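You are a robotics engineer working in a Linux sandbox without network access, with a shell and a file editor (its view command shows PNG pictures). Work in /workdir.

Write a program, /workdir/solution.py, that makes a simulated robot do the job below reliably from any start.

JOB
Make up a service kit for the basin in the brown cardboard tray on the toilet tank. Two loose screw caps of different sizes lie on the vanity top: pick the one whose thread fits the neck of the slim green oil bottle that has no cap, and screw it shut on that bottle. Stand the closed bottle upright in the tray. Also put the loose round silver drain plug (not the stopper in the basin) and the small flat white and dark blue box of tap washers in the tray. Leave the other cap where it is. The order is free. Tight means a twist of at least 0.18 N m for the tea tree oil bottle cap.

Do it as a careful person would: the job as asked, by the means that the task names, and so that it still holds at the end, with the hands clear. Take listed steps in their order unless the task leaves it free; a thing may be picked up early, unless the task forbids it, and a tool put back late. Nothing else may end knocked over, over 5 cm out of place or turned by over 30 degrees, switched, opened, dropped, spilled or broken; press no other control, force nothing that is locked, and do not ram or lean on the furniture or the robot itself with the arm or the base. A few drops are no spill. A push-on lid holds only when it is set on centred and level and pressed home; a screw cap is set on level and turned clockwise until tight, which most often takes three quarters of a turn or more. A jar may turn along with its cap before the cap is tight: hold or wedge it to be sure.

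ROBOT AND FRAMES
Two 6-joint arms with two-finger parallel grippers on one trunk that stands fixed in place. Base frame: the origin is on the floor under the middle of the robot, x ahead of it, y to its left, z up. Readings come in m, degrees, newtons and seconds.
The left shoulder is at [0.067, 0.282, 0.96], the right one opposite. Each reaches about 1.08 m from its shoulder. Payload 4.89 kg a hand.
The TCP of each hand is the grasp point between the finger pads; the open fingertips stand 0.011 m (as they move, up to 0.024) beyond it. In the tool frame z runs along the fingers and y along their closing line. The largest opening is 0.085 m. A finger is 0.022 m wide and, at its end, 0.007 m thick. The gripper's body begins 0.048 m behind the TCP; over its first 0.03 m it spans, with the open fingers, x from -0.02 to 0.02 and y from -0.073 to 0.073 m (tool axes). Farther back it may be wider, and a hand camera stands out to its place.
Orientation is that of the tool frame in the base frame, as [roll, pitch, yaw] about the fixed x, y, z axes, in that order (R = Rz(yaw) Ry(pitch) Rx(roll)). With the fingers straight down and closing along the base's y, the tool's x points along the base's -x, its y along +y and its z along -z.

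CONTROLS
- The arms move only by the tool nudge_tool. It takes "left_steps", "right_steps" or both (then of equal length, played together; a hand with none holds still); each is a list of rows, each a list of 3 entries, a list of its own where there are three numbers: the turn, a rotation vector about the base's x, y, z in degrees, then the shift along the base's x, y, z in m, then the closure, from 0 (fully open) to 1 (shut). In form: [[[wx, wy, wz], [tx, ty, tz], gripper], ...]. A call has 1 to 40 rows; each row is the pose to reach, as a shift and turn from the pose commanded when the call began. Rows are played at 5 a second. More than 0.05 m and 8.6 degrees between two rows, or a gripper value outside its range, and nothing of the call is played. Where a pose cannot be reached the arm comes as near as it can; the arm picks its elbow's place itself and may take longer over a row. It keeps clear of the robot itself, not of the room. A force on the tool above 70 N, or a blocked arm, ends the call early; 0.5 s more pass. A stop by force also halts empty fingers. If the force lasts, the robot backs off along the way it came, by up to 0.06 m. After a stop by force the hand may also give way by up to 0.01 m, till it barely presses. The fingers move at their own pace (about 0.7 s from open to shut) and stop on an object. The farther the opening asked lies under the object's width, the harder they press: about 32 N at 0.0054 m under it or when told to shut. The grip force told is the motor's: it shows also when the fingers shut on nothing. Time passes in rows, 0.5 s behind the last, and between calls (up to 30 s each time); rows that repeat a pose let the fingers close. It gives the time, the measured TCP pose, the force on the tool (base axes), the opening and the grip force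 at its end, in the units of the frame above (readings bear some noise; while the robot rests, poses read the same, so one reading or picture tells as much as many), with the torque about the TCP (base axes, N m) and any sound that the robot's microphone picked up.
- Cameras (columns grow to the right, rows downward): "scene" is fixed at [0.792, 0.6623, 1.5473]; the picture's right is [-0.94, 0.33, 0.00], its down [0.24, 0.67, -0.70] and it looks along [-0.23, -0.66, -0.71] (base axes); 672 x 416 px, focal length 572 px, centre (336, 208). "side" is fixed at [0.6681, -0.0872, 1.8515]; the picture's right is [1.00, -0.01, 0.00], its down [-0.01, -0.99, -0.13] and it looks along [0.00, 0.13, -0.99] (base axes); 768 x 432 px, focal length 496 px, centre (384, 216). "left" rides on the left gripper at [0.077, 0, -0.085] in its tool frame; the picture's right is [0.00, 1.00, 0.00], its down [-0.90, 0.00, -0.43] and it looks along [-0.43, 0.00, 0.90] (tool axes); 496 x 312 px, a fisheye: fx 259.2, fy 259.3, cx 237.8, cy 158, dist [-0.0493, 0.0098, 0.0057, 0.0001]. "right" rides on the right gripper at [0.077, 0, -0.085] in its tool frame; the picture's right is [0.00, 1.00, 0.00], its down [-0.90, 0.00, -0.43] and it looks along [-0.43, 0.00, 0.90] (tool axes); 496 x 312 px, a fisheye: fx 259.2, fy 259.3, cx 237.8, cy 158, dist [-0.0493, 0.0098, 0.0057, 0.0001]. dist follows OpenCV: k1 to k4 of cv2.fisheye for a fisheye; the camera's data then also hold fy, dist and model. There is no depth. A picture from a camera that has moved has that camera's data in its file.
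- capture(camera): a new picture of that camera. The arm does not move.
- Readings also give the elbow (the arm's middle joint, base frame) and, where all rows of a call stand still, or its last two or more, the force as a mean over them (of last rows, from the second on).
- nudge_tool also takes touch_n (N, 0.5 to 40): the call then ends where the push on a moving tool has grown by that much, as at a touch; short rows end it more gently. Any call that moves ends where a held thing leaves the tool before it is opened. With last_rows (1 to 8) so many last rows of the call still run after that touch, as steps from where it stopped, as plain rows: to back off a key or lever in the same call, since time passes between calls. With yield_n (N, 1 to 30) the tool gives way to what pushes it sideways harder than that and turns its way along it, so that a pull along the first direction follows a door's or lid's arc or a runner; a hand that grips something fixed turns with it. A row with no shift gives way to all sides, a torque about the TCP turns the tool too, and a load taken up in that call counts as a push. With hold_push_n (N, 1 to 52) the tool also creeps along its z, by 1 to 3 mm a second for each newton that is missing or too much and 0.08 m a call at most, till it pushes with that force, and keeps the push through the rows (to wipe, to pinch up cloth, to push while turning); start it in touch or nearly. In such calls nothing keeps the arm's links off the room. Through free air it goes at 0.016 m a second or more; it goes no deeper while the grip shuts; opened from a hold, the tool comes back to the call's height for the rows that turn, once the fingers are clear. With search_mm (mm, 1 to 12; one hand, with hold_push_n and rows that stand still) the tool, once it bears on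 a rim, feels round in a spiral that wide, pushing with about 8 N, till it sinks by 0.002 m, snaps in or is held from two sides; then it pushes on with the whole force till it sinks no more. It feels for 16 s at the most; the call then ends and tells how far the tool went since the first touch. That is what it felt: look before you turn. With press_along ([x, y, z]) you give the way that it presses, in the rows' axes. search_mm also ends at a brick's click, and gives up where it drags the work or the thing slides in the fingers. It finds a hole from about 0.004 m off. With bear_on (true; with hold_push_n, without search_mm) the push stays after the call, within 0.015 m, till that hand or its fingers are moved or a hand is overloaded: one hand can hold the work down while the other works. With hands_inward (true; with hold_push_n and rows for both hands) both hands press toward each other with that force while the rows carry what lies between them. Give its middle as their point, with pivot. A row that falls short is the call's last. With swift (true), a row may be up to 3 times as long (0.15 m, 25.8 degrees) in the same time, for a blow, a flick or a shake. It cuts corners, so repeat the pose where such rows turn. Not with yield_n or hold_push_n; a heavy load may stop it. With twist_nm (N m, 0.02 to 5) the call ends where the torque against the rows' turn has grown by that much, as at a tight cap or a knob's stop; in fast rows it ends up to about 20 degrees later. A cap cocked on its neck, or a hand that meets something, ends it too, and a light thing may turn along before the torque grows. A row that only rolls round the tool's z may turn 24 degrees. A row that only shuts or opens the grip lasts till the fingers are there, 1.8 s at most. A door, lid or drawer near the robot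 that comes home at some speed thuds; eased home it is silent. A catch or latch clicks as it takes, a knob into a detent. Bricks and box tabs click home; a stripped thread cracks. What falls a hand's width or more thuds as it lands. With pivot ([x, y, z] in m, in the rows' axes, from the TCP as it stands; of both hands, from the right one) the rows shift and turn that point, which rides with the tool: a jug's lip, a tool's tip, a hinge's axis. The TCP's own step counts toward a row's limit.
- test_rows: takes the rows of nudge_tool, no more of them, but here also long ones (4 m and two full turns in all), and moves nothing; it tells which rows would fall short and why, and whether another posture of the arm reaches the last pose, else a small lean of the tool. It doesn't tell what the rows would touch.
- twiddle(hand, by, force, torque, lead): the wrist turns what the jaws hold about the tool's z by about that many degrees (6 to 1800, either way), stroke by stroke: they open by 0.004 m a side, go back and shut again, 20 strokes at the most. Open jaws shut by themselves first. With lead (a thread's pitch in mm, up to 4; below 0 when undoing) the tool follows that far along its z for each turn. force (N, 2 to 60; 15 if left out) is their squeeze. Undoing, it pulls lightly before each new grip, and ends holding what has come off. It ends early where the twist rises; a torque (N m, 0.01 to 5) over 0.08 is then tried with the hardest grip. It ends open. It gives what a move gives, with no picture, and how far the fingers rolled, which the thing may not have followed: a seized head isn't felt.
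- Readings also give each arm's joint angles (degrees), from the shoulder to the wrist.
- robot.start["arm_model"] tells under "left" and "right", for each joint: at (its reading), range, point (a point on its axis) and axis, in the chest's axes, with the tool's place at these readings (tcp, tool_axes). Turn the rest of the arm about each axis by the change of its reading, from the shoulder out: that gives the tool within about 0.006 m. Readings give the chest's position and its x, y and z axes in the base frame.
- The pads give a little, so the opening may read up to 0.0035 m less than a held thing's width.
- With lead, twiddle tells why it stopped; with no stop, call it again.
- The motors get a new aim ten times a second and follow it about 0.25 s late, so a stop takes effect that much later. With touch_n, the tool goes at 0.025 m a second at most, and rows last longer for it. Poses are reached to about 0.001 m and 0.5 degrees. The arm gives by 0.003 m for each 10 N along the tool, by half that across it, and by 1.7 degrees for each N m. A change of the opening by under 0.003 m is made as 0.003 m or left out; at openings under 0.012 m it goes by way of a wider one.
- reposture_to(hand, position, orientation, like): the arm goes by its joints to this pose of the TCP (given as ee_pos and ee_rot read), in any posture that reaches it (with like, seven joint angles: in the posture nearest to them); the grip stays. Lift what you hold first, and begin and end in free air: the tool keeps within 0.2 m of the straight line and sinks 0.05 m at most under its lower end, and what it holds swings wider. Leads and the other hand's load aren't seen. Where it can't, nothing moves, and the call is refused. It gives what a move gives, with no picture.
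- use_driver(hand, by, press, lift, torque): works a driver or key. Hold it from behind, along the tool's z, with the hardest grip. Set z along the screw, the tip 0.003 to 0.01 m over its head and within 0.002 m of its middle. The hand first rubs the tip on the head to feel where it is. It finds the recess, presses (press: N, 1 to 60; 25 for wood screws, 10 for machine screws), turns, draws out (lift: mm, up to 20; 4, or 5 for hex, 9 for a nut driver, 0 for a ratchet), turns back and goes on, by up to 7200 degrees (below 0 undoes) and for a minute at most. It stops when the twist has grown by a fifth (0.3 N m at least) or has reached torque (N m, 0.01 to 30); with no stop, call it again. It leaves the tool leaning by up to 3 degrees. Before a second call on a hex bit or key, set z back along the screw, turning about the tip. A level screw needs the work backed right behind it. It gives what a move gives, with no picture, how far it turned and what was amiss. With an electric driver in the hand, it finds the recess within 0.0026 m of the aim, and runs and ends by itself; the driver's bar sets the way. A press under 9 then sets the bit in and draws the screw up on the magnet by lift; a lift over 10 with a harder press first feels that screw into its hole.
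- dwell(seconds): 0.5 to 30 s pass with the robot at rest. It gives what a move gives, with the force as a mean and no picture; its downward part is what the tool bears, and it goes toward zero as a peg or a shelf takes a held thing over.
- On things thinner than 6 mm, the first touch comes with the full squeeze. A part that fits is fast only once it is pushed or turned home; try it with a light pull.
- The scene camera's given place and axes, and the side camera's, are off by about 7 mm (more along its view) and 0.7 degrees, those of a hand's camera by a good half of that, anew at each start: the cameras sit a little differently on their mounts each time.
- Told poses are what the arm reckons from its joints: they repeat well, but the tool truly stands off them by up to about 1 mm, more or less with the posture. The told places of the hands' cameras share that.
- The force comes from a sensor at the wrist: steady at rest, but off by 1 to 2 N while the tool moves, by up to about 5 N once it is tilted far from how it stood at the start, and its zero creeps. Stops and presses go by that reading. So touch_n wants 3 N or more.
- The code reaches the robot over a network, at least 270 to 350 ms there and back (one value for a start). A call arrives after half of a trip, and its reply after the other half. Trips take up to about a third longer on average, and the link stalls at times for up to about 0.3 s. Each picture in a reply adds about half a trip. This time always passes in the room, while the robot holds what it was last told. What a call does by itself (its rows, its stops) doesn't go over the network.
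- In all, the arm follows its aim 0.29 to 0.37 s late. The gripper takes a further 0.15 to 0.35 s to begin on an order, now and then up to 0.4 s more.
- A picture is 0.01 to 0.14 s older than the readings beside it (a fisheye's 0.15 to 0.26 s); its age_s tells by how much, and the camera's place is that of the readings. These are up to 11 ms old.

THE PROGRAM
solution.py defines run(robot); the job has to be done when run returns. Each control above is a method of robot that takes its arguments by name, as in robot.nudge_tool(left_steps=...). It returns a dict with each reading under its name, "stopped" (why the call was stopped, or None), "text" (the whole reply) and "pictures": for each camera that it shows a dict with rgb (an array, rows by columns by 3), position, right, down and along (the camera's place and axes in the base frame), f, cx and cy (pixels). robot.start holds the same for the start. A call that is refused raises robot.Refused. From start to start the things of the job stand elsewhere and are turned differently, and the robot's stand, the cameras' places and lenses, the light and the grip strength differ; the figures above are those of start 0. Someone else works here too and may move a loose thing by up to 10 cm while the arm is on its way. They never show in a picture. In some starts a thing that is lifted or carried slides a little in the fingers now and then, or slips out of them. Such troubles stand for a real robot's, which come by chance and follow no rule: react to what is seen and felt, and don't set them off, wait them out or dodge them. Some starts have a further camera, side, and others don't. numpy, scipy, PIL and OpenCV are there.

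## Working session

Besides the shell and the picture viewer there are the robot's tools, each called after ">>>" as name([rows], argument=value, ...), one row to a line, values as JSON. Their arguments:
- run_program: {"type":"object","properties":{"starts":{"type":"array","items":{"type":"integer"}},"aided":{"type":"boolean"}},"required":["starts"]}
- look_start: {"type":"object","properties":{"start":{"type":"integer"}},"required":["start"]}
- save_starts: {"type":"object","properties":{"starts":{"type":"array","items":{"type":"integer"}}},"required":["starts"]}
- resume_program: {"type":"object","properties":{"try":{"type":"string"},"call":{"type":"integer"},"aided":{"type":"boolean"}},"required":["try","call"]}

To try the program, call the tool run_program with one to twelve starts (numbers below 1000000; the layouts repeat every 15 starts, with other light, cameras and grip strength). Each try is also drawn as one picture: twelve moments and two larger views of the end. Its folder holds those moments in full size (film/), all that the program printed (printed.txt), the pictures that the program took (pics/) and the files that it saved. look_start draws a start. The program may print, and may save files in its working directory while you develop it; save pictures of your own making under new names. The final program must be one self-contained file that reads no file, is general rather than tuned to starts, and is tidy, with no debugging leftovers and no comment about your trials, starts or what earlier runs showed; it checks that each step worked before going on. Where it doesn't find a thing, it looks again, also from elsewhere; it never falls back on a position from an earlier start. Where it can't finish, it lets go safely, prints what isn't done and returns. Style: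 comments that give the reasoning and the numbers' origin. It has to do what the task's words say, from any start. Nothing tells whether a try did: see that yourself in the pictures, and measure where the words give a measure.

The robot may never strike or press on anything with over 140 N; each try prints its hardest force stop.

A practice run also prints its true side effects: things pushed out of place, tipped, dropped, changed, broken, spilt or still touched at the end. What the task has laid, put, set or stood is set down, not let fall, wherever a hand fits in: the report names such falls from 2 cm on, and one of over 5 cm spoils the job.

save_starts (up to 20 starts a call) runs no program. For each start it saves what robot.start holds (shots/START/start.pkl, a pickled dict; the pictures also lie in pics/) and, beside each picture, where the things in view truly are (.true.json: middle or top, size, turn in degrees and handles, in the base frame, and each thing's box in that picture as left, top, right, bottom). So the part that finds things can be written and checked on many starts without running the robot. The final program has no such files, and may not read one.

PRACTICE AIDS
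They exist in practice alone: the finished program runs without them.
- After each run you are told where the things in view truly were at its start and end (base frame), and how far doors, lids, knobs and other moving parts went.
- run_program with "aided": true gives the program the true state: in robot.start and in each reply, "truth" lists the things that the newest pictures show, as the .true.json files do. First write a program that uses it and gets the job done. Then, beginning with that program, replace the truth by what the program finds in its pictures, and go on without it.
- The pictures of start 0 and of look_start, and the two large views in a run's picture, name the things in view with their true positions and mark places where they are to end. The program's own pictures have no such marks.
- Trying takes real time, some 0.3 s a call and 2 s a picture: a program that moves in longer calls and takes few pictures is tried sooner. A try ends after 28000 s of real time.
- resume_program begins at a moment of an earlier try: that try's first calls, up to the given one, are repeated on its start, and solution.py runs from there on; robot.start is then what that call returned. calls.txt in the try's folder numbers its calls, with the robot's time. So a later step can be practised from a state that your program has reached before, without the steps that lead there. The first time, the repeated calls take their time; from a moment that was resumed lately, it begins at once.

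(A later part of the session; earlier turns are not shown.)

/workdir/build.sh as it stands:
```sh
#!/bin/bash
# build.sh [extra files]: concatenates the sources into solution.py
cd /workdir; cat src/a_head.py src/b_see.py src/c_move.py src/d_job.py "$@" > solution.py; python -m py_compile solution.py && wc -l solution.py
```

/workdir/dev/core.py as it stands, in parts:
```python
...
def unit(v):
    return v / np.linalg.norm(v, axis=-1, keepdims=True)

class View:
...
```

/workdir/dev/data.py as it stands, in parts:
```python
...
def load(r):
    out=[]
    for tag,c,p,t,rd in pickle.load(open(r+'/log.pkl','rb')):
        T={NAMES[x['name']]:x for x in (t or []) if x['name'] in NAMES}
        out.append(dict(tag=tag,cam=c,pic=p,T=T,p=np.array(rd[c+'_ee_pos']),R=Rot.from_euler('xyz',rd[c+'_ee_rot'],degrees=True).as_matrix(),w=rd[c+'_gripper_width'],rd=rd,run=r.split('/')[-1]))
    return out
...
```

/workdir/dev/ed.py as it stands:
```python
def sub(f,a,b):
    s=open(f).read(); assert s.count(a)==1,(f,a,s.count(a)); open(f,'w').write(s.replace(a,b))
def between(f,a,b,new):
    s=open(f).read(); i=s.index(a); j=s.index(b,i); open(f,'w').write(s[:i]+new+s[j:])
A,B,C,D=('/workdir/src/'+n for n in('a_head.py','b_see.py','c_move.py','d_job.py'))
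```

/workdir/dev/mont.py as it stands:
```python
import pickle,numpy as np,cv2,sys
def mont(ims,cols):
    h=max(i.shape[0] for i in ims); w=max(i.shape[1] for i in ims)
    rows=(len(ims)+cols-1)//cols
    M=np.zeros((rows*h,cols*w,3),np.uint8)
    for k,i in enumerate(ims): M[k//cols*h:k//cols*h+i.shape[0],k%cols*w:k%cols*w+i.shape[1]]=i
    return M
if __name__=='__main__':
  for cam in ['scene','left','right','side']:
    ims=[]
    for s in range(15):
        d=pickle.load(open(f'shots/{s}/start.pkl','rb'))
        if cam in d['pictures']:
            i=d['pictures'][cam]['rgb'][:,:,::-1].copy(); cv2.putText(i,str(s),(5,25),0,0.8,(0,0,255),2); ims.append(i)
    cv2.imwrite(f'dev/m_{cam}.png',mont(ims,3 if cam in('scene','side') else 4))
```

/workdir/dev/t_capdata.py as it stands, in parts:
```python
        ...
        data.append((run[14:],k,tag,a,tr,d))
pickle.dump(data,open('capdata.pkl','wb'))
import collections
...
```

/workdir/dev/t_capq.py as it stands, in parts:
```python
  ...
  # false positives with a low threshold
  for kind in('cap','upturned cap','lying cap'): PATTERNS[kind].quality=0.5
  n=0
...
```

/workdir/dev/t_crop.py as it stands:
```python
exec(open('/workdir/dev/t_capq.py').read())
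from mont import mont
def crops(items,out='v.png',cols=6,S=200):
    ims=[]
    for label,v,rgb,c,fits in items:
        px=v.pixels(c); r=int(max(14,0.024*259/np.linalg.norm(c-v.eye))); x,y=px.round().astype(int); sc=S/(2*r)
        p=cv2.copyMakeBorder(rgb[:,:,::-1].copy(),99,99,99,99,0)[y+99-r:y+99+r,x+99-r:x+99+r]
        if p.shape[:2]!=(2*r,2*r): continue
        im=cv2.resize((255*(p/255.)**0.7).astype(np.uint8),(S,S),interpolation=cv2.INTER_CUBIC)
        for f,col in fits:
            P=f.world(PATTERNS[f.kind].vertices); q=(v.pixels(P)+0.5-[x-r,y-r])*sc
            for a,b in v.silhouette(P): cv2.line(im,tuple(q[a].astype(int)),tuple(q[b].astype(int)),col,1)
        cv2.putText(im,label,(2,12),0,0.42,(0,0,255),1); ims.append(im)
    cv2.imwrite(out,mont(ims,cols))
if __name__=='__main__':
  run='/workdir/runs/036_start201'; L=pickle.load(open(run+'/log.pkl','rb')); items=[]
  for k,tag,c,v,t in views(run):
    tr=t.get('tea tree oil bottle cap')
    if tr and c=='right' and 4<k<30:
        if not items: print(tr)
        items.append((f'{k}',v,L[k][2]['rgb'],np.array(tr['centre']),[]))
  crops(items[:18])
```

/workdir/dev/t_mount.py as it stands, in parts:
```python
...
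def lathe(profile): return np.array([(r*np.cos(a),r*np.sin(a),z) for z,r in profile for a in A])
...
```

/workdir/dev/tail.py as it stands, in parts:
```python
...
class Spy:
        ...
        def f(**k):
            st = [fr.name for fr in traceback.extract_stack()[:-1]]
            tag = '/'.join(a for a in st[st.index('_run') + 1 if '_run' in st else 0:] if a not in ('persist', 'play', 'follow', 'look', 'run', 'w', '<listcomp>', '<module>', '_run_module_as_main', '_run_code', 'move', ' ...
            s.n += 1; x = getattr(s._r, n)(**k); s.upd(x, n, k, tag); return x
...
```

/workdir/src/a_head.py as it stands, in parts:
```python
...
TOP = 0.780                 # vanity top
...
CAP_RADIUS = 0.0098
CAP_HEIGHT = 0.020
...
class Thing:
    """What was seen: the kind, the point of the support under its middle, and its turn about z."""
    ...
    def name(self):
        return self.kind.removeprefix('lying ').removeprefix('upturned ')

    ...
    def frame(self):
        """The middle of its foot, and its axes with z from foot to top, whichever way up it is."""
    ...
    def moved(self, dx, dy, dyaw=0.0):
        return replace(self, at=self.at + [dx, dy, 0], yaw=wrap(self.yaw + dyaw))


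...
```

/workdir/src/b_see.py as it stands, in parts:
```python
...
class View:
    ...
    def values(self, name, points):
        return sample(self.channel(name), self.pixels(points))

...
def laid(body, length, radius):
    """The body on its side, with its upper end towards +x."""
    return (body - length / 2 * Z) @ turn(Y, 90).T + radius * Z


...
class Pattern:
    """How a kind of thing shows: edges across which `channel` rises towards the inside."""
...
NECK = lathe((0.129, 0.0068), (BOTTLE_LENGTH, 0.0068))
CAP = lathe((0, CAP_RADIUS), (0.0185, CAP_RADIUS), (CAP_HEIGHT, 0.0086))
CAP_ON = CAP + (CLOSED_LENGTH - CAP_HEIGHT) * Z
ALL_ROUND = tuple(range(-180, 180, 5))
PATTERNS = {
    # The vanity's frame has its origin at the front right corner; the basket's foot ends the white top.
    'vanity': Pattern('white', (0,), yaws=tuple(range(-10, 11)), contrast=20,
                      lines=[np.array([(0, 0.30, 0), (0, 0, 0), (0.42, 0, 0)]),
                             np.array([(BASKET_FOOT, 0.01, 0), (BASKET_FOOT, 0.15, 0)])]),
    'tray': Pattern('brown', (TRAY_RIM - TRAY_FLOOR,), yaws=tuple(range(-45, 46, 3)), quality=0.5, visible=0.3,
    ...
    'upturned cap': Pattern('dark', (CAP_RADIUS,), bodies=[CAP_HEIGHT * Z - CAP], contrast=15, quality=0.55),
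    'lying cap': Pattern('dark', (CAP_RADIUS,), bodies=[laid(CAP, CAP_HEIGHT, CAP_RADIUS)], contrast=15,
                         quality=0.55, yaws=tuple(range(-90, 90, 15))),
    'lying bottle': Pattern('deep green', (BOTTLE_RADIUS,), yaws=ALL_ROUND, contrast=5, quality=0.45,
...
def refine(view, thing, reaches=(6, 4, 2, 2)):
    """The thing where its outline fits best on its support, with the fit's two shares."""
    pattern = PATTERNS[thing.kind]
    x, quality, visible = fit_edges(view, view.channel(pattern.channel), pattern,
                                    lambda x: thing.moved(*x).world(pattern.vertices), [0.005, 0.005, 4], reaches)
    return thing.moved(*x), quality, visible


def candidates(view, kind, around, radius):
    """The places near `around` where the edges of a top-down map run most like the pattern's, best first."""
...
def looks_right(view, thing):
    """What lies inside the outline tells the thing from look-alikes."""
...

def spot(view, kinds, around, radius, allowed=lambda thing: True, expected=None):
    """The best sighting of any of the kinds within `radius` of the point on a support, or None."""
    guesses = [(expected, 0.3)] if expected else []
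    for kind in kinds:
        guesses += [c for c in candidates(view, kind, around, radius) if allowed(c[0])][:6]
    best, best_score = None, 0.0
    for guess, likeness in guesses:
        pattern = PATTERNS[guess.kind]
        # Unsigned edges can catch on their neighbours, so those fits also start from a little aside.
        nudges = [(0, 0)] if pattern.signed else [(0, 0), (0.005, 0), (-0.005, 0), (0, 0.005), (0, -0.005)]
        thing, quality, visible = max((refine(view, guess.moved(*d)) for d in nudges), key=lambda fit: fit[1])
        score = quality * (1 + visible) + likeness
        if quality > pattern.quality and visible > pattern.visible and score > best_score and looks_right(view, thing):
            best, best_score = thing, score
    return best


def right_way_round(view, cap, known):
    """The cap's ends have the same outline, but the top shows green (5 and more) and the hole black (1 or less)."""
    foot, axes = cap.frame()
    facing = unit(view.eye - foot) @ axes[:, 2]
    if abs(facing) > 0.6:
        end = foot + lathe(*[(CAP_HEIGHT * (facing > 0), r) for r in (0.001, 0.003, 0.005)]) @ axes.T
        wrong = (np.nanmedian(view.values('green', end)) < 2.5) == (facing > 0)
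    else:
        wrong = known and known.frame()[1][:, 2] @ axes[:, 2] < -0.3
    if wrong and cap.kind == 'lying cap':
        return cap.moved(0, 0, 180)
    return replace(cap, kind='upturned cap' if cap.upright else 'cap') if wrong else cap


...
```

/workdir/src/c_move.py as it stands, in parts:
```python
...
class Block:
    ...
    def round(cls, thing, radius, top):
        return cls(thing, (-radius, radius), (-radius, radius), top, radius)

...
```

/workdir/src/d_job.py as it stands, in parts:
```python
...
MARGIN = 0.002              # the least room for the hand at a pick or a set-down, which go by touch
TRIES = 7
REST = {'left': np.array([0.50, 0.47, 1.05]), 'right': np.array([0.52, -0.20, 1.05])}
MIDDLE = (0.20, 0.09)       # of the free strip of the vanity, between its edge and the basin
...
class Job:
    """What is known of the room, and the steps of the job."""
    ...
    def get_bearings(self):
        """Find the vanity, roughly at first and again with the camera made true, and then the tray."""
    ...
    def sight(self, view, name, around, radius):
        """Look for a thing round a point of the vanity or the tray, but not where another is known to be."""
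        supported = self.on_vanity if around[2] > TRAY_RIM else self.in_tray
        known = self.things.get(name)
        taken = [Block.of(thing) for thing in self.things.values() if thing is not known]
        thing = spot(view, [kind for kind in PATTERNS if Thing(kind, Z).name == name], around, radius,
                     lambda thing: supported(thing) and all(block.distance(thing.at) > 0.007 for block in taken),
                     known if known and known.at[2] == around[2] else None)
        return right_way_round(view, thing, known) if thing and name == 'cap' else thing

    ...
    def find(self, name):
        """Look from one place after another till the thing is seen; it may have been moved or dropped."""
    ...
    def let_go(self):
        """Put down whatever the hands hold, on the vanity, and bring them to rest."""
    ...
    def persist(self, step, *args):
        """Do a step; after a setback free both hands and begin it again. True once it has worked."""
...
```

```bash
cd /workdir/dev && cat > t_capfit.py <<'E'
exec(open('/workdir/dev/t_crop.py').read().split("if __name__=='__main__':\n  run=")[0])
data=pickle.load(open('capdata.pkl','rb'))
V=[View(*d[3]) for d in data]
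def setcap(prof,tilt=0):
    body=lathe(*prof)
    PATTERNS['cap']=replace(PATTERNS['cap'],bodies=[body]); PATTERNS['upturned cap']=replace(PATTERNS['upturned cap'],bodies=[CAP_HEIGHT*Z-body])
    PATTERNS['lying cap']=replace(PATTERNS['lying cap'],bodies=[laid(body,CAP_HEIGHT,CAP_RADIUS)])
def fits(v,tr):
    at=np.r_[tr['centre'][:2],TOP]
    up=refine(v,Thing('cap',at)); ut=refine(v,Thing('upturned cap',at))
    ly=max((refine(v,Thing('lying cap',at,y)) for y in range(0,360,20)),key=lambda f:f[1])
    return up,ut,ly
if __name__=='__main__':
  from scipy.optimize import minimize
  sel=[i for i,d in enumerate(data) if d[5]<0.22]
  best={}
  for i in sel:
    up,ut,ly=fits(V[i],data[i][4]); best[i]=up[0] if data[i][4]['tilt']<10 else ly[0]
  for prof in ([(0,.0098),(.0185,.0098),(.02,.0086)],[(0,.0102),(.0185,.0096),(.02,.0086)],[(0,.0104),(.0185,.0096),(.02,.0084)],[(0,.0102),(.018,.0096),(.02,.008)],[(0,.0104),(.018,.0094),(.02,.008)],[(0,.01),(.0185,.0094),(.02,.0086)],[(0,.0102),(.019,.0094),(.02,.0086)],[(0,.01),(.018,.0098),(.0195,.0086)],[(0.0004,.0102),(.018,.0094),(.0195,.0084)]):
    setcap(prof); out=[]
    for lying in(0,1):
        q=[max(refine(V[i],t)[1] for t in ([best[i],best[i].moved(0,0,180)] if lying else [best[i]])) for i in sel if (data[i][4]['tilt']>10)==lying]
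        out+=[np.mean(q),np.min(q)]
    print(prof,np.round(out,3))
E
time python t_capfit.py
```

```text
[(0, 0.0098), (0.0185, 0.0098), (0.02, 0.0086)] [0.88  0.455 0.804 0.532]
[(0, 0.0102), (0.0185, 0.0096), (0.02, 0.0086)] [0.869 0.469 0.758 0.512]
[(0, 0.0104), (0.0185, 0.0096), (0.02, 0.0084)] [0.852 0.48  0.736 0.519]
[(0, 0.0102), (0.018, 0.0096), (0.02, 0.008)] [0.878 0.484 0.82  0.57 ]
[(0, 0.0104), (0.018, 0.0094), (0.02, 0.008)] [0.869 0.5   0.808 0.595]
[(0, 0.01), (0.0185, 0.0094), (0.02, 0.0086)] [0.888 0.5   0.813 0.582]
[(0, 0.0102), (0.019, 0.0094), (0.02, 0.0086)] [0.875 0.483 0.769 0.55 ]
[(0, 0.01), (0.018, 0.0098), (0.0195, 0.0086)] [0.879 0.485 0.877 0.608]
[(0.0004, 0.0102), (0.018, 0.0094), (0.0195, 0.0084)] [0.884 0.521 0.938 0.782]
real	0m14.216s
user	0m12.561s
sys	0m0.816s
```

```bash
cd /workdir/dev && cat > t_capfit2.py <<'E'
exec(open('/workdir/dev/t_capfit.py').read().split("if __name__=='__main__':\n  from")[0])
sel=[i for i,d in enumerate(data) if d[5]<0.22]
P=lambda x:[(x[0],x[1]),(x[2],x[3]),(x[4],x[5])]
x=np.array([.0004,.0102,.018,.0094,.0195,.0084]); setcap(P(x))
best={}
for i in sel:
    up,ut,ly=fits(V[i],data[i][4]); best[i]=up[0] if data[i][4]['tilt']<10 else ly[0]
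def score(x):
    setcap(P(x)); return np.array([np.mean([refine(V[i],best[i],(3,2,2))[1] for i in sel if (data[i][4]['tilt']>10)==l]) for l in(0,1)])
s=score(x); print(s)
for step in(.0003,.0002,.0002):
    for k in range(6):
        for d in(1,-1):
            y=x.copy(); y[k]+=d*step; t=score(y)
            if t.sum()>s.sum()+0.002: x,s=y,t; break
    print(x,s)
setcap(P(x))
for i,d in enumerate(data):
    up,ut,ly=fits(V[i],d[4])
    print(d[0],d[1],'LY' if d[4]['tilt']>10 else 'up',round(d[5],2),'up %.2f ut %.2f ly %.2f'%(up[1],ut[1],ly[1]),'yaw %d'%ly[0].yaw,looks_right(V[i],ly[0] if d[4]['tilt']>10 else up[0]))
E
time python t_capfit2.py | awk 'NR<5 || $4<0.22 || $3=="LY"'
```

```text
[0.8812 0.9362]
[0.0004 0.0099 0.018  0.0094 0.0195 0.0084] [0.8945 0.971 ]
[0.0004 0.0099 0.018  0.0094 0.0195 0.0084] [0.8945 0.971 ]
[0.0004 0.0099 0.018  0.0094 0.0195 0.0084] [0.8945 0.971 ]
022_start3 19 up 0.13 up 0.99 ut 0.97 ly 0.67 yaw 140 True
023_start13 21 up 0.17 up 1.00 ut 1.00 ly 0.73 yaw 38 True
024_start106 16 up 0.17 up 0.52 ut 0.50 ly 0.48 yaw -19 True
024_start108 21 up 0.16 up 1.00 ut 1.00 ly 0.71 yaw 39 True
024_start109 21 up 0.17 up 1.00 ut 1.00 ly 0.75 yaw 40 True
024_start111 16 up 0.17 up 0.81 ut 0.63 ly 0.50 yaw -40 True
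024_start111 25 up 0.17 up 0.96 ut 1.00 ly 0.72 yaw 40 True
027_start101 22 up 0.17 up 0.95 ut 1.00 ly 0.81 yaw 178 True
029_start121 25 up 0.17 up 1.00 ut 1.00 ly 0.79 yaw 38 True
029_start124 22 up 0.17 up 1.00 ut 1.00 ly 0.72 yaw 39 True
029_start125 21 up 0.17 up 0.99 ut 1.00 ly 0.78 yaw -141 True
029_start126 22 up 0.16 up 1.00 ut 1.00 ly 0.72 yaw 37 True
029_start128 24 up 0.16 up 1.00 ut 1.00 ly 0.74 yaw 39 True
029_start131 16 up 0.17 up 0.93 ut 0.85 ly 0.69 yaw -120 True
030_start11 22 LY 0.16 up 0.61 ut 0.69 ly 1.00 yaw 0 True
030_start11 23 LY 0.17 up 0.77 ut 0.72 ly 1.00 yaw -179 True
030_start11 24 LY 0.17 up 0.74 ut 0.71 ly 1.00 yaw -179 True
030_start11 25 LY 0.17 up 0.48 ut 0.51 ly 1.00 yaw -179 True
030_start11 26 LY 0.39 up 0.67 ut 0.55 ly 1.00 yaw 0 True
030_start11 27 LY 0.39 up 0.64 ut 0.70 ly 1.00 yaw 0 True
030_start11 28 LY 0.39 up 0.64 ut 0.73 ly 1.00 yaw 0 True
030_start11 29 LY 0.39 up 0.64 ut 0.65 ly 1.00 yaw 0 True
030_start11 30 LY 0.39 up 0.73 ut 0.64 ly 1.00 yaw 0 True
030_start11 31 LY 0.39 up 0.64 ut 0.64 ly 1.00 yaw 0 True
030_start11 32 LY 0.17 up 0.54 ut 0.44 ly 1.00 yaw -179 True
030_start11 33 LY 0.16 up 0.50 ut 0.45 ly 1.00 yaw -179 True
030_start11 35 LY 0.16 up 0.57 ut 0.57 ly 1.00 yaw 0 True
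030_start11 36 LY 0.17 up 0.74 ut 0.73 ly 1.00 yaw 0 True
030_start11 37 LY 0.16 up 0.86 ut 0.67 ly 0.90 yaw 0 True
030_start11 38 LY 0.16 up 0.53 ut 0.49 ly 0.95 yaw -1 True
030_start11 40 LY 0.16 up 0.53 ut 0.50 ly 0.91 yaw -178 True
030_start11 41 LY 0.17 up 0.57 ut 0.51 ly 0.99 yaw -179 True
030_start11 42 LY 0.16 up 0.71 ut 0.69 ly 1.00 yaw 0 True
030_start11 45 up 0.19 up 1.00 ut 1.00 ly 0.83 yaw -100 True
030_start9 25 LY 0.17 up 0.60 ut 0.59 ly 1.00 yaw 0 True
030_start9 26 LY 0.18 up 0.86 ut 0.79 ly 1.00 yaw 0 True
030_start9 27 LY 0.18 up 0.68 ut 0.73 ly 1.00 yaw 179 True
030_start9 31 LY 0.26 up 0.17 ut 0.19 ly 0.44 yaw 18 True
030_start9 32 LY 0.32 up 0.82 ut 0.85 ly 0.86 yaw -179 True
030_start9 34 LY 0.4 up 0.42 ut 0.48 ly 0.53 yaw 0 True
030_start9 35 LY 0.32 up 0.78 ut 0.82 ly 0.79 yaw 0 True
030_start9 38 LY 0.32 up 1.00 ut 0.95 ly 1.00 yaw 0 True
031_start0 11 up 0.18 up 0.62 ut 0.53 ly 0.49 yaw -99 True
031_start0 17 up 0.18 up 0.61 ut 0.60 ly 0.51 yaw -99 True
031_start0 23 up 0.18 up 0.65 ut 0.63 ly 0.51 yaw -99 True
031_start0 31 up 0.18 up 1.00 ut 1.00 ly 0.78 yaw 39 True
031_start1 15 up 0.16 up 0.97 ut 1.00 ly 0.82 yaw -139 True
031_start2 11 up 0.16 up 0.74 ut 0.70 ly 0.58 yaw -102 True
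031_start2 15 up 0.16 up 1.00 ut 1.00 ly 0.76 yaw 34 True
031_start3 15 up 0.17 up 1.00 ut 1.00 ly 0.77 yaw 40 True
031_start4 17 up 0.17 up 0.68 ut 0.69 ly 0.56 yaw -100 True
033_start201 16 up 0.17 up 0.93 ut 0.86 ly 0.65 yaw 60 True
033_start205 16 up 0.17 up 0.81 ut 0.70 ly 0.50 yaw 59 True
036_start201 5 LY 0.32 up 0.62 ut 0.68 ly 0.71 yaw 0 True
036_start201 6 LY 0.32 up 0.67 ut 0.73 ly 0.71 yaw 179 True
036_start201 8 LY 0.28 up 0.68 ut 0.75 ly 0.98 yaw 0 True
036_start201 9 LY 0.17 up 0.83 ut 0.74 ly 0.97 yaw 0 True
036_start201 10 LY 0.17 up 0.46 ut 0.44 ly 0.83 yaw 0 True
036_start201 11 LY 0.17 up 0.62 ut 0.63 ly 0.95 yaw 0 True
036_start201 12 LY 0.17 up 0.35 ut 0.34 ly 0.86 yaw 177 True
036_start201 13 LY 0.16 up 0.77 ut 0.68 ly 1.00 yaw 0 True
036_start201 14 LY 0.16 up 0.47 ut 0.47 ly 0.94 yaw -1 True
036_start201 15 LY 0.16 up 0.46 ut 0.42 ly 1.00 yaw 0 True
036_start201 16 LY 0.3 up 0.49 ut 0.42 ly 0.89 yaw -1 True
036_start201 18 LY 0.16 up 0.44 ut 0.51 ly 1.00 yaw 0 True
036_start201 19 LY 0.17 up 0.74 ut 0.68 ly 0.94 yaw 0 True
036_start201 20 LY 0.3 up 0.44 ut 0.38 ly 0.93 yaw -1 True
036_start201 22 LY 0.16 up 0.47 ut 0.48 ly 1.00 yaw 0 True
036_start201 23 LY 0.17 up 0.79 ut 0.68 ly 0.96 yaw 0 True
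036_start201 24 LY 0.3 up 0.38 ut 0.44 ly 0.93 yaw 177 True
036_start201 26 LY 0.16 up 0.47 ut 0.54 ly 1.00 yaw 0 True
036_start201 27 LY 0.17 up 0.78 ut 0.70 ly 0.87 yaw 0 True
036_start201 28 LY 0.3 up 0.40 ut 0.48 ly 0.91 yaw 177 True
036_start201 30 LY 0.16 up 0.44 ut 0.48 ly 1.00 yaw -1 True
036_start201 31 LY 0.32 up 0.76 ut 0.70 ly 0.73 yaw 0 True
036_start201 32 LY 0.3 up 0.42 ut 0.44 ly 0.96 yaw -2 True
036_start201 34 LY 0.16 up 0.44 ut 0.46 ly 1.00 yaw -1 True
036_start201 35 LY 0.17 up 0.79 ut 0.75 ly 0.95 yaw 0 True
036_start201 36 LY 0.3 up 0.38 ut 0.38 ly 0.89 yaw -2 True
036_start201 38 LY 0.16 up 0.47 ut 0.52 ly 1.00 yaw 0 True
036_start201 39 LY 0.17 up 0.85 ut 0.73 ly 0.95 yaw 0 True
036_start201 40 LY 0.3 up 0.42 ut 0.40 ly 0.93 yaw 178 True
036_start201 42 LY 0.16 up 0.44 ut 0.51 ly 1.00 yaw -1 True
real	0m29.076s
user	0m26.642s
sys	0m0.660s
```

```bash
cd /workdir/dev && python - <<'E'
from ed import *
sub(B,"CAP = lathe((0, CAP_RADIUS), (0.0185, CAP_RADIUS), (CAP_HEIGHT, 0.0086))","CAP = lathe((0.0004, 0.0099), (0.018, 0.0094), (0.0195, 0.0084))")
sub(B,"yaws=tuple(range(-90, 90, 15))","yaws=ALL_ROUND[::3]")
E
cat > t_capsight.py <<'E'
exec(open('/workdir/dev/t_capfit.py').read().split("if __name__=='__main__':\n  from")[0])
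import collections
j.on_vanity=lambda t:True
res=collections.Counter()
for i,d in enumerate(data):
    v,tr=V[i],d[4]; at=np.r_[tr['centre'][:2],TOP]; ly=tr['tilt']>10
    if not ly and i%2 and d[5]>0.22: continue
    f=fits(v,tr); right=f[2][0] if ly else f[0][0]; wrong=f[0][0] if ly else f[2][0]
    out=[]
    for name,known in(('none',None),('right',right),('wrong',wrong)):
        j.things={'cap':known} if known else {}
        t=j.sight(v,'cap',at,0.03)
        r='None' if t is None else 'far' if np.linalg.norm(t.at-at)>0.006 else 'ok' if t.kind==right.kind else t.kind
        res[('LY' if ly else 'up','close' if d[5]<0.22 else 'afar',name,r)]+=1; out.append(r)
    s=''
    if ly:
        foot,axes=right.frame(); facing=unit(v.eye-foot)@axes[:,2]
        end=foot+lathe(*[(CAP_HEIGHT*(facing>0),r) for r in(0.001,0.003,0.005)])@axes.T
        s='yaw %d facing %.2f green %.1f dark %.0f'%(right.yaw,facing,np.nanmedian(v.values('green',end)),np.nanmedian(v.values('dark',end)))
    if out!=['ok']*3 or (ly and d[5]<0.22): print(d[0],d[1],round(d[5],2),out,s)
for k in sorted(res): print(k,res[k])
E
time python t_capsight.py
```

```text
024_start106 16 0.17 ['None', 'None', 'None'] 
024_start111 16 0.17 ['None', 'None', 'None'] 
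029_start131 16 0.17 ['None', 'None', 'None'] 
030_start11 22 0.16 ['ok', 'ok', 'ok'] yaw 0 facing -0.90 green 7.4 dark -9
030_start11 23 0.17 ['ok', 'ok', 'ok'] yaw -179 facing -0.40 green -0.0 dark -1
030_start11 24 0.17 ['ok', 'ok', 'ok'] yaw -179 facing -0.37 green 0.0 dark -1
030_start11 25 0.17 ['ok', 'ok', 'ok'] yaw -179 facing -0.37 green -0.2 dark -1
030_start11 26 0.39 ['cap', 'ok', 'cap'] yaw 0 facing -0.55 green 7.2 dark -8
030_start11 32 0.17 ['ok', 'ok', 'ok'] yaw -179 facing 0.46 green 9.3 dark -27
030_start11 33 0.16 ['ok', 'ok', 'ok'] yaw -179 facing 0.21 green 7.3 dark -61
030_start11 35 0.16 ['ok', 'ok', 'ok'] yaw 0 facing 0.22 green 5.6 dark -50
030_start11 36 0.17 ['ok', 'ok', 'ok'] yaw 0 facing -0.37 green 3.4 dark -1
030_start11 37 0.16 ['upturned cap', 'ok', 'cap'] yaw 0 facing -0.86 green 0.2 dark -1
030_start11 38 0.16 ['ok', 'ok', 'ok'] yaw -1 facing -0.09 green 6.3 dark -36
030_start11 40 0.16 ['ok', 'ok', 'ok'] yaw -178 facing -0.11 green 5.3 dark -17
030_start11 41 0.17 ['ok', 'ok', 'ok'] yaw -179 facing 0.46 green 7.2 dark -27
030_start11 42 0.16 ['cap', 'ok', 'cap'] yaw 0 facing -0.86 green 7.2 dark -6
030_start9 25 0.17 ['upturned cap', 'ok', 'cap'] yaw 0 facing -0.89 green 7.3 dark -7
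030_start9 26 0.18 ['ok', 'ok', 'ok'] yaw 0 facing 0.47 green 0.3 dark -1
030_start9 27 0.18 ['ok', 'ok', 'ok'] yaw 179 facing -0.37 green 0.4 dark -1
030_start9 31 0.26 ['None', 'None', 'None'] yaw 18 facing -0.92 green 23.6 dark -50
030_start9 32 0.32 ['cap', 'cap', 'cap'] yaw -179 facing 0.47 green 7.3 dark -18
030_start9 34 0.4 ['None', 'None', 'None'] yaw 0 facing -0.52 green 18.6 dark -28
030_start9 35 0.32 ['cap', 'cap', 'cap'] yaw 0 facing -0.44 green 7.8 dark -12
033_start201 16 0.17 ['None', 'None', 'None'] 
033_start205 16 0.17 ['None', 'None', 'None'] 
036_start201 5 0.32 ['cap', 'cap', 'cap'] yaw 0 facing -0.18 green 5.3 dark -49
036_start201 6 0.32 ['cap', 'cap', 'cap'] yaw 179 facing 0.23 green 3.0 dark -68
036_start201 8 0.28 ['cap', 'ok', 'cap'] yaw 0 facing -0.25 green 4.4 dark -11
036_start201 9 0.17 ['ok', 'ok', 'ok'] yaw 0 facing -0.39 green 2.5 dark -1
036_start201 10 0.17 ['None', 'ok', 'None'] yaw 0 facing -0.14 green 3.5 dark -49
036_start201 11 0.17 ['ok', 'ok', 'ok'] yaw 0 facing -0.19 green 3.7 dark -14
036_start201 12 0.17 ['ok', 'ok', 'ok'] yaw 177 facing -0.20 green 2.9 dark -33
036_start201 13 0.16 ['ok', 'ok', 'ok'] yaw 0 facing -0.58 green 0.5 dark -1
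036_start201 14 0.16 ['None', 'ok', 'None'] yaw -1 facing -0.22 green 1.2 dark -7
036_start201 15 0.16 ['None', 'ok', 'None'] yaw 0 facing -0.29 green 3.9 dark -3
036_start201 16 0.3 ['far', 'ok', 'far'] yaw -1 facing 0.35 green 5.8 dark -47
036_start201 18 0.16 ['None', 'ok', 'None'] yaw 0 facing -0.30 green 4.5 dark -2
036_start201 19 0.17 ['cap', 'ok', 'cap'] yaw 0 facing -0.39 green 1.8 dark -2
036_start201 20 0.3 ['far', 'ok', 'far'] yaw -1 facing 0.34 green 6.5 dark -43
036_start201 22 0.16 ['None', 'ok', 'None'] yaw 0 facing -0.30 green 5.5 dark -3
036_start201 23 0.17 ['cap', 'ok', 'cap'] yaw 0 facing -0.39 green 1.5 dark -1
036_start201 24 0.3 ['far', 'ok', 'far'] yaw 177 facing -0.27 green 6.3 dark -31
036_start201 26 0.16 ['None', 'ok', 'None'] yaw 0 facing -0.30 green 4.3 dark -3
036_start201 27 0.17 ['cap', 'ok', 'cap'] yaw 0 facing -0.39 green 1.8 dark -1
036_start201 28 0.3 ['far', 'ok', 'far'] yaw 177 facing -0.28 green 6.4 dark -36
036_start201 30 0.16 ['cap', 'ok', 'cap'] yaw -1 facing -0.30 green 3.7 dark -2
036_start201 31 0.32 ['cap', 'cap', 'cap'] yaw 0 facing -0.18 green 3.7 dark -51
036_start201 32 0.3 ['far', 'ok', 'far'] yaw -2 facing 0.34 green 5.7 dark -46
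036_start201 34 0.16 ['None', 'ok', 'None'] yaw -1 facing -0.29 green 4.2 dark -2
036_start201 35 0.17 ['cap', 'ok', 'cap'] yaw 0 facing -0.39 green 1.9 dark -1
036_start201 36 0.3 ['far', 'ok', 'far'] yaw -2 facing 0.34 green 3.6 dark -37
036_start201 38 0.16 ['None', 'ok', 'None'] yaw 0 facing -0.30 green 4.6 dark -3
036_start201 39 0.17 ['cap', 'ok', 'cap'] yaw 0 facing -0.39 green 1.4 dark -1
036_start201 40 0.3 ['far', 'ok', 'far'] yaw 178 facing -0.29 green 4.0 dark -31
036_start201 42 0.16 ['cap', 'ok', 'cap'] yaw -1 facing -0.29 green 4.2 dark -3
('LY', 'afar', 'none', 'None') 2
('LY', 'afar', 'none', 'cap') 7
('LY', 'afar', 'none', 'far') 7
('LY', 'afar', 'none', 'ok') 6
('LY', 'afar', 'right', 'None') 2
('LY', 'afar', 'right', 'cap') 5
('LY', 'afar', 'right', 'ok') 15
('LY', 'afar', 'wrong', 'None') 2
('LY', 'afar', 'wrong', 'cap') 7
('LY', 'afar', 'wrong', 'far') 7
('LY', 'afar', 'wrong', 'ok') 6
('LY', 'close', 'none', 'None') 8
('LY', 'close', 'none', 'cap') 8
('LY', 'close', 'none', 'ok') 17
('LY', 'close', 'none', 'upturned cap') 2
('LY', 'close', 'right', 'ok') 35
('LY', 'close', 'wrong', 'None') 8
('LY', 'close', 'wrong', 'cap') 10
('LY', 'close', 'wrong', 'ok') 17
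('up', 'afar', 'none', 'ok') 18
('up', 'afar', 'right', 'ok') 18
('up', 'afar', 'wrong', 'ok') 18
('up', 'close', 'none', 'None') 5
('up', 'close', 'none', 'ok') 22
('up', 'close', 'right', 'None') 5
('up', 'close', 'right', 'ok') 22
('up', 'close', 'wrong', 'None') 5
('up', 'close', 'wrong', 'ok') 22
real	0m30.850s
user	0m28.061s
sys	0m0.607s
```

```bash
cd /workdir/dev && python - <<'E'
from ed import *
between(B,'def spot(view, kinds','def right_way_round','''def fit_starts(guess):
    """The poses from which to fit a rough guess."""
    if guess.kind == 'cap':
        # It is as wide as it is long, so the map from above does not show whether or how it lies.
        return [guess] + [Thing('lying cap', guess.at, yaw) for yaw in ALL_ROUND[::6]]
    if not PATTERNS[guess.kind].signed:
        # Unsigned edges can catch on their neighbours, so those fits also start from a little aside.
        return [guess.moved(*shift) for shift in [(0, 0), (0.005, 0), (-0.005, 0), (0, 0.005), (0, -0.005)]]
    return [guess]


def spot(view, kinds, around, radius, allowed=lambda thing: True, expected=None):
    """The best sighting of any of the kinds within `radius` of the point on a support, or None."""
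    guesses = [(expected, 0.3)] if expected else []
    for kind in kinds:
        guesses += [c for c in candidates(view, kind, around, radius) if allowed(c[0])][:6]
    best, best_score = None, 0.0
    for guess, likeness in guesses:
        thing, quality, visible = max((refine(view, start) for start in fit_starts(guess)), key=lambda fit: fit[1])
        pattern, score = PATTERNS[thing.kind], quality * (1 + visible) + likeness
        if (quality > pattern.quality and visible > pattern.visible and score > best_score
                and allowed(thing) and looks_right(view, thing)):
            best, best_score = thing, score
    return best


''')
sub(B,'''    'lying cap': Pattern('dark', (CAP_RADIUS,), bodies=[laid(CAP, CAP_HEIGHT, CAP_RADIUS)], contrast=15,
                         quality=0.55, yaws=ALL_ROUND[::3]),''','''    'lying cap': Pattern('dark', (CAP_RADIUS,), bodies=[laid(CAP, CAP_HEIGHT, CAP_RADIUS)], contrast=15,
                         quality=0.55, yaws=ALL_ROUND[::3]),''')
sub(D,'''        thing = spot(view, [kind for kind in PATTERNS if Thing(kind, Z).name == name], around, radius,
''','''        kinds = [name, f'lying {name}'] if name.endswith('bottle') else [name]
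        thing = spot(view, kinds, around, radius,
''')
sub(B,"abs(facing) > 0.6:","abs(facing) > 0.35:")
sub(B,"end)) < 2.5)","end)) < 3.5)")
E
cat >> t_capsight.py <<'E'
g=[]
for i,d in enumerate(data):
    if d[4]['tilt']<10:
        t=refine(V[i],Thing('cap',np.r_[d[4]['centre'][:2],TOP]))[0]
        g.append(np.nanmedian(V[i].values('green',t.at+lathe(*[(CAP_HEIGHT,r) for r in(0.001,0.003,0.005)]))))
print(np.sort(g).round(1))
E
time python t_capsight.py | grep -v "'ok', 'ok', 'ok'"
```

```text
024_start106 16 0.17 ['None', 'None', 'None'] 
024_start111 16 0.17 ['None', 'None', 'None'] 
029_start131 16 0.17 ['None', 'None', 'None'] 
030_start9 31 0.26 ['None', 'None', 'None'] yaw 18 facing -0.92 green 23.6 dark -50
030_start9 34 0.4 ['None', 'None', 'None'] yaw 0 facing -0.52 green 18.6 dark -28
030_start9 38 0.32 ['cap', 'cap', 'cap'] yaw 0 facing -0.45 green 8.6 dark -17
033_start201 16 0.17 ['None', 'None', 'None'] 
033_start205 16 0.17 ['None', 'None', 'None'] 
036_start201 28 0.3 ['far', 'ok', 'ok'] yaw 177 facing -0.28 green 6.4 dark -36
036_start201 31 0.32 ['cap', 'cap', 'cap'] yaw 0 facing -0.18 green 3.7 dark -51
('LY', 'afar', 'none', 'None') 2
('LY', 'afar', 'none', 'cap') 2
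('LY', 'afar', 'none', 'far') 1
('LY', 'afar', 'none', 'ok') 17
('LY', 'afar', 'right', 'None') 2
('LY', 'afar', 'right', 'cap') 2
('LY', 'afar', 'right', 'ok') 18
('LY', 'afar', 'wrong', 'None') 2
('LY', 'afar', 'wrong', 'cap') 2
('LY', 'afar', 'wrong', 'ok') 18
('LY', 'close', 'none', 'ok') 35
('LY', 'close', 'right', 'ok') 35
('LY', 'close', 'wrong', 'ok') 35
('up', 'afar', 'none', 'ok') 18
('up', 'afar', 'right', 'ok') 18
('up', 'afar', 'wrong', 'ok') 18
('up', 'close', 'none', 'None') 5
('up', 'close', 'none', 'ok') 22
('up', 'close', 'right', 'None') 5
('up', 'close', 'right', 'ok') 22
('up', 'close', 'wrong', 'None') 5
('up', 'close', 'wrong', 'ok') 22
[ 5.4  5.6  5.9  6.5  7.4  7.5  8.4  8.5  9.4 10.  10.1 10.3 10.3 10.8 10.8 10.8 10.9 11.2 11.5 11.5 11.6 11.7 11.7 11.7 11.8 11.9 12.  12.4 12.4 12.5 12.6 12.6 12.6
 12.9 13.1 13.2 13.2 13.3 13.4 13.5 13.5 13.6 13.6 13.7 13.7 13.8 13.9 13.9 13.9 14.  14.1 14.2 14.4 14.5 14.5 14.7 14.8 14.8 14.9 14.9 15.1 15.5 15.9 16.7]
real	1m25.014s
user	1m18.641s
sys	0m0.640s
```

```bash
cd /workdir/dev && python - <<'E'
from ed import *
sub(B,"for yaw in ALL_ROUND[::6]]","for yaw in PATTERNS['lying cap'].yaws]")
sub(B,"yaws=ALL_ROUND[::3]","yaws=ALL_ROUND[::6]")
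sub(B,"                and allowed(thing) and looks_right(view, thing)):","                and (guess is expected or allowed(thing)) and looks_right(view, thing)):")
sub(B,'''    """The cap's ends have the same outline, but the top shows green (5 and more) and the hole black (1 or less)."""''','''    """The cap's ends have much the same outline, but the top shows green (5 and more) and the hole black (0 to 3)."""''')
sub(D,"TRIES = 7\n","TRIES = 15                  # for each step: things can slip several times running\n")
E
cd .. && cat > dev/exp9.py <<'E'

def experiment(robot):
    job = Job(robot); R = job.right
    job.get_bearings()
    job.delivered = {'plug', 'box'}
    job.find('plug')
    if job.persist(job.close_bottle):
        print(job.persist(job.deliver, 'closed bottle'))
    job.let_go()
E
./build.sh dev/tail.py dev/exp9.py; rm dev/capdata.pkl
```

```text
1609 solution.py
```

>>> resume_program(try="032_start201", call=204, aided=true)

```text
start 201: the program ran to its end; ended at 546 s after 104 calls; force stops 0; side effects: none; picture: runs/037_start201/film.png
truly, at the start (base frame, m): tea tree oil bottle middle [0.508, 0.18, 0.794], turned -90.0 degrees; plug middle [0.652, 0.215, 0.793], turned 174.0 degrees; bulb tray top [0.875, -0.2, 0.723], turned -90.0 degrees; tap washer box middle [0.747, 0.201, 0.792], turned -97.0 degrees; mouthwash bottle cap middle [0.46, 0.24, 0.79], turned -90.0 degrees; tea tree oil bottle cap middle [0.48, 0.15, 0.79], turned -90.0 degrees; argan oil bottle cap middle [0.866, 0.092, 0.941], turned -90.0 degrees; nail remover bottle cap middle [0.856, 0.181, 0.906], turned -90.0 degrees; face wash tube middle [0.863, 0.242, 0.869], turned -98.0 degrees; serum bottle cap middle [0.887,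 0.178, 0.947], turned -90.0 degrees; body mist can cap middle [0.926, 0.255, 1.011], turned -110.0 degrees; body mist can button middle [0.926, 0.255, 1.011], slid to -0.0 (shut 0.0, open 0.003); aloe gel bottle cap middle [0.902, 0.081, 0.967], turned -90.0 degrees; soap dispenser pump middle [0.919, 0.358, 0.925], slid to -0.0 (shut 0.0, open 0.014); argan oil bottle middle [0.866, 0.092, 0.872], turned -90.0 degrees; body mist can cap middle [0.928, 0.212, 1.006], turned -110.0 degrees
truly, at the end (base frame, m): tea tree oil bottle middle [0.859, -0.208, 0.796], turned -127.0 degrees; plug middle [0.877, -0.288, 0.737], turned 139.0 degrees; bulb tray top [0.875, -0.2, 0.723], turned -90.0 degrees; tap washer box middle [0.878, -0.121, 0.736], turned -91.0 degrees; mouthwash bottle cap middle [0.46, 0.24, 0.79], turned -90.0 degrees; tea tree oil bottle cap middle [0.859, -0.208, 0.864], turned 122.0 degrees; eye wash bottle cap middle [0.605, 0.836, 0.961], turned -90.0 degrees; eye wash bottle middle [0.605, 0.836, 0.875], turned -90.0 degrees; right tip-out tray middle [0.457, 0.339, 0.649], turned to -0.0 degrees (shut 0.0, open 42.0); lotion bottle middle [0.543, 0.854, 0.877], turned 125.0 degrees; basin cold tap middle [0.882, 0.472, 0.847], turned to 0.0 degrees (shut 0.0, open 80.0); basin stopper middle [0.675, 0.54, 0.66], slid to 0.0 (shut 0.0, open 0.01); cream tube middle [0.643, 0.837, 0.878], turned -80.0 degrees; hair oil bottle middle [0.588, 0.869, 0.881], turned -90.0 degrees
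truly, parts that move: body mist can button slides from 0 (shut) to 3 (open) mm: -0 at the start, -0 to -0 on the way, -0 at the end; soap dispenser pump slides from 0 (shut) to 14 (open) mm: -0 at the start, -0 to -0 on the way, -0 at the end; right tip-out tray turns from 0 (shut) to 42 (open) degrees: -0 at the start, -0 to -0 on the way, -0 at the end; basin cold tap turns from 0 (shut) to 80 (open) degrees: 0 at the start, 0 to 0 on the way, 0 at the end; basin stopper slides from 0 (shut) to 10 (open) mm: 0 at the start, 0 to 0 on the way, 0 at the end; face wash tube flip lid turns from 0 (shut) to 150 (open) degrees: -0 at the start, -0 to -0 on the way, -0 at the end; flush lever turns from 0 (shut) to 35 (open) degrees: -0 at the start, -0 to -0 on the way, -0 at the end
[100] True
```

```bash
cd /workdir && ./build.sh && awk 'length>120' solution.py; cp solution.py good_038.py; rm -rf src_v5; cp -r src src_v5
```

```text
1537 solution.py
```

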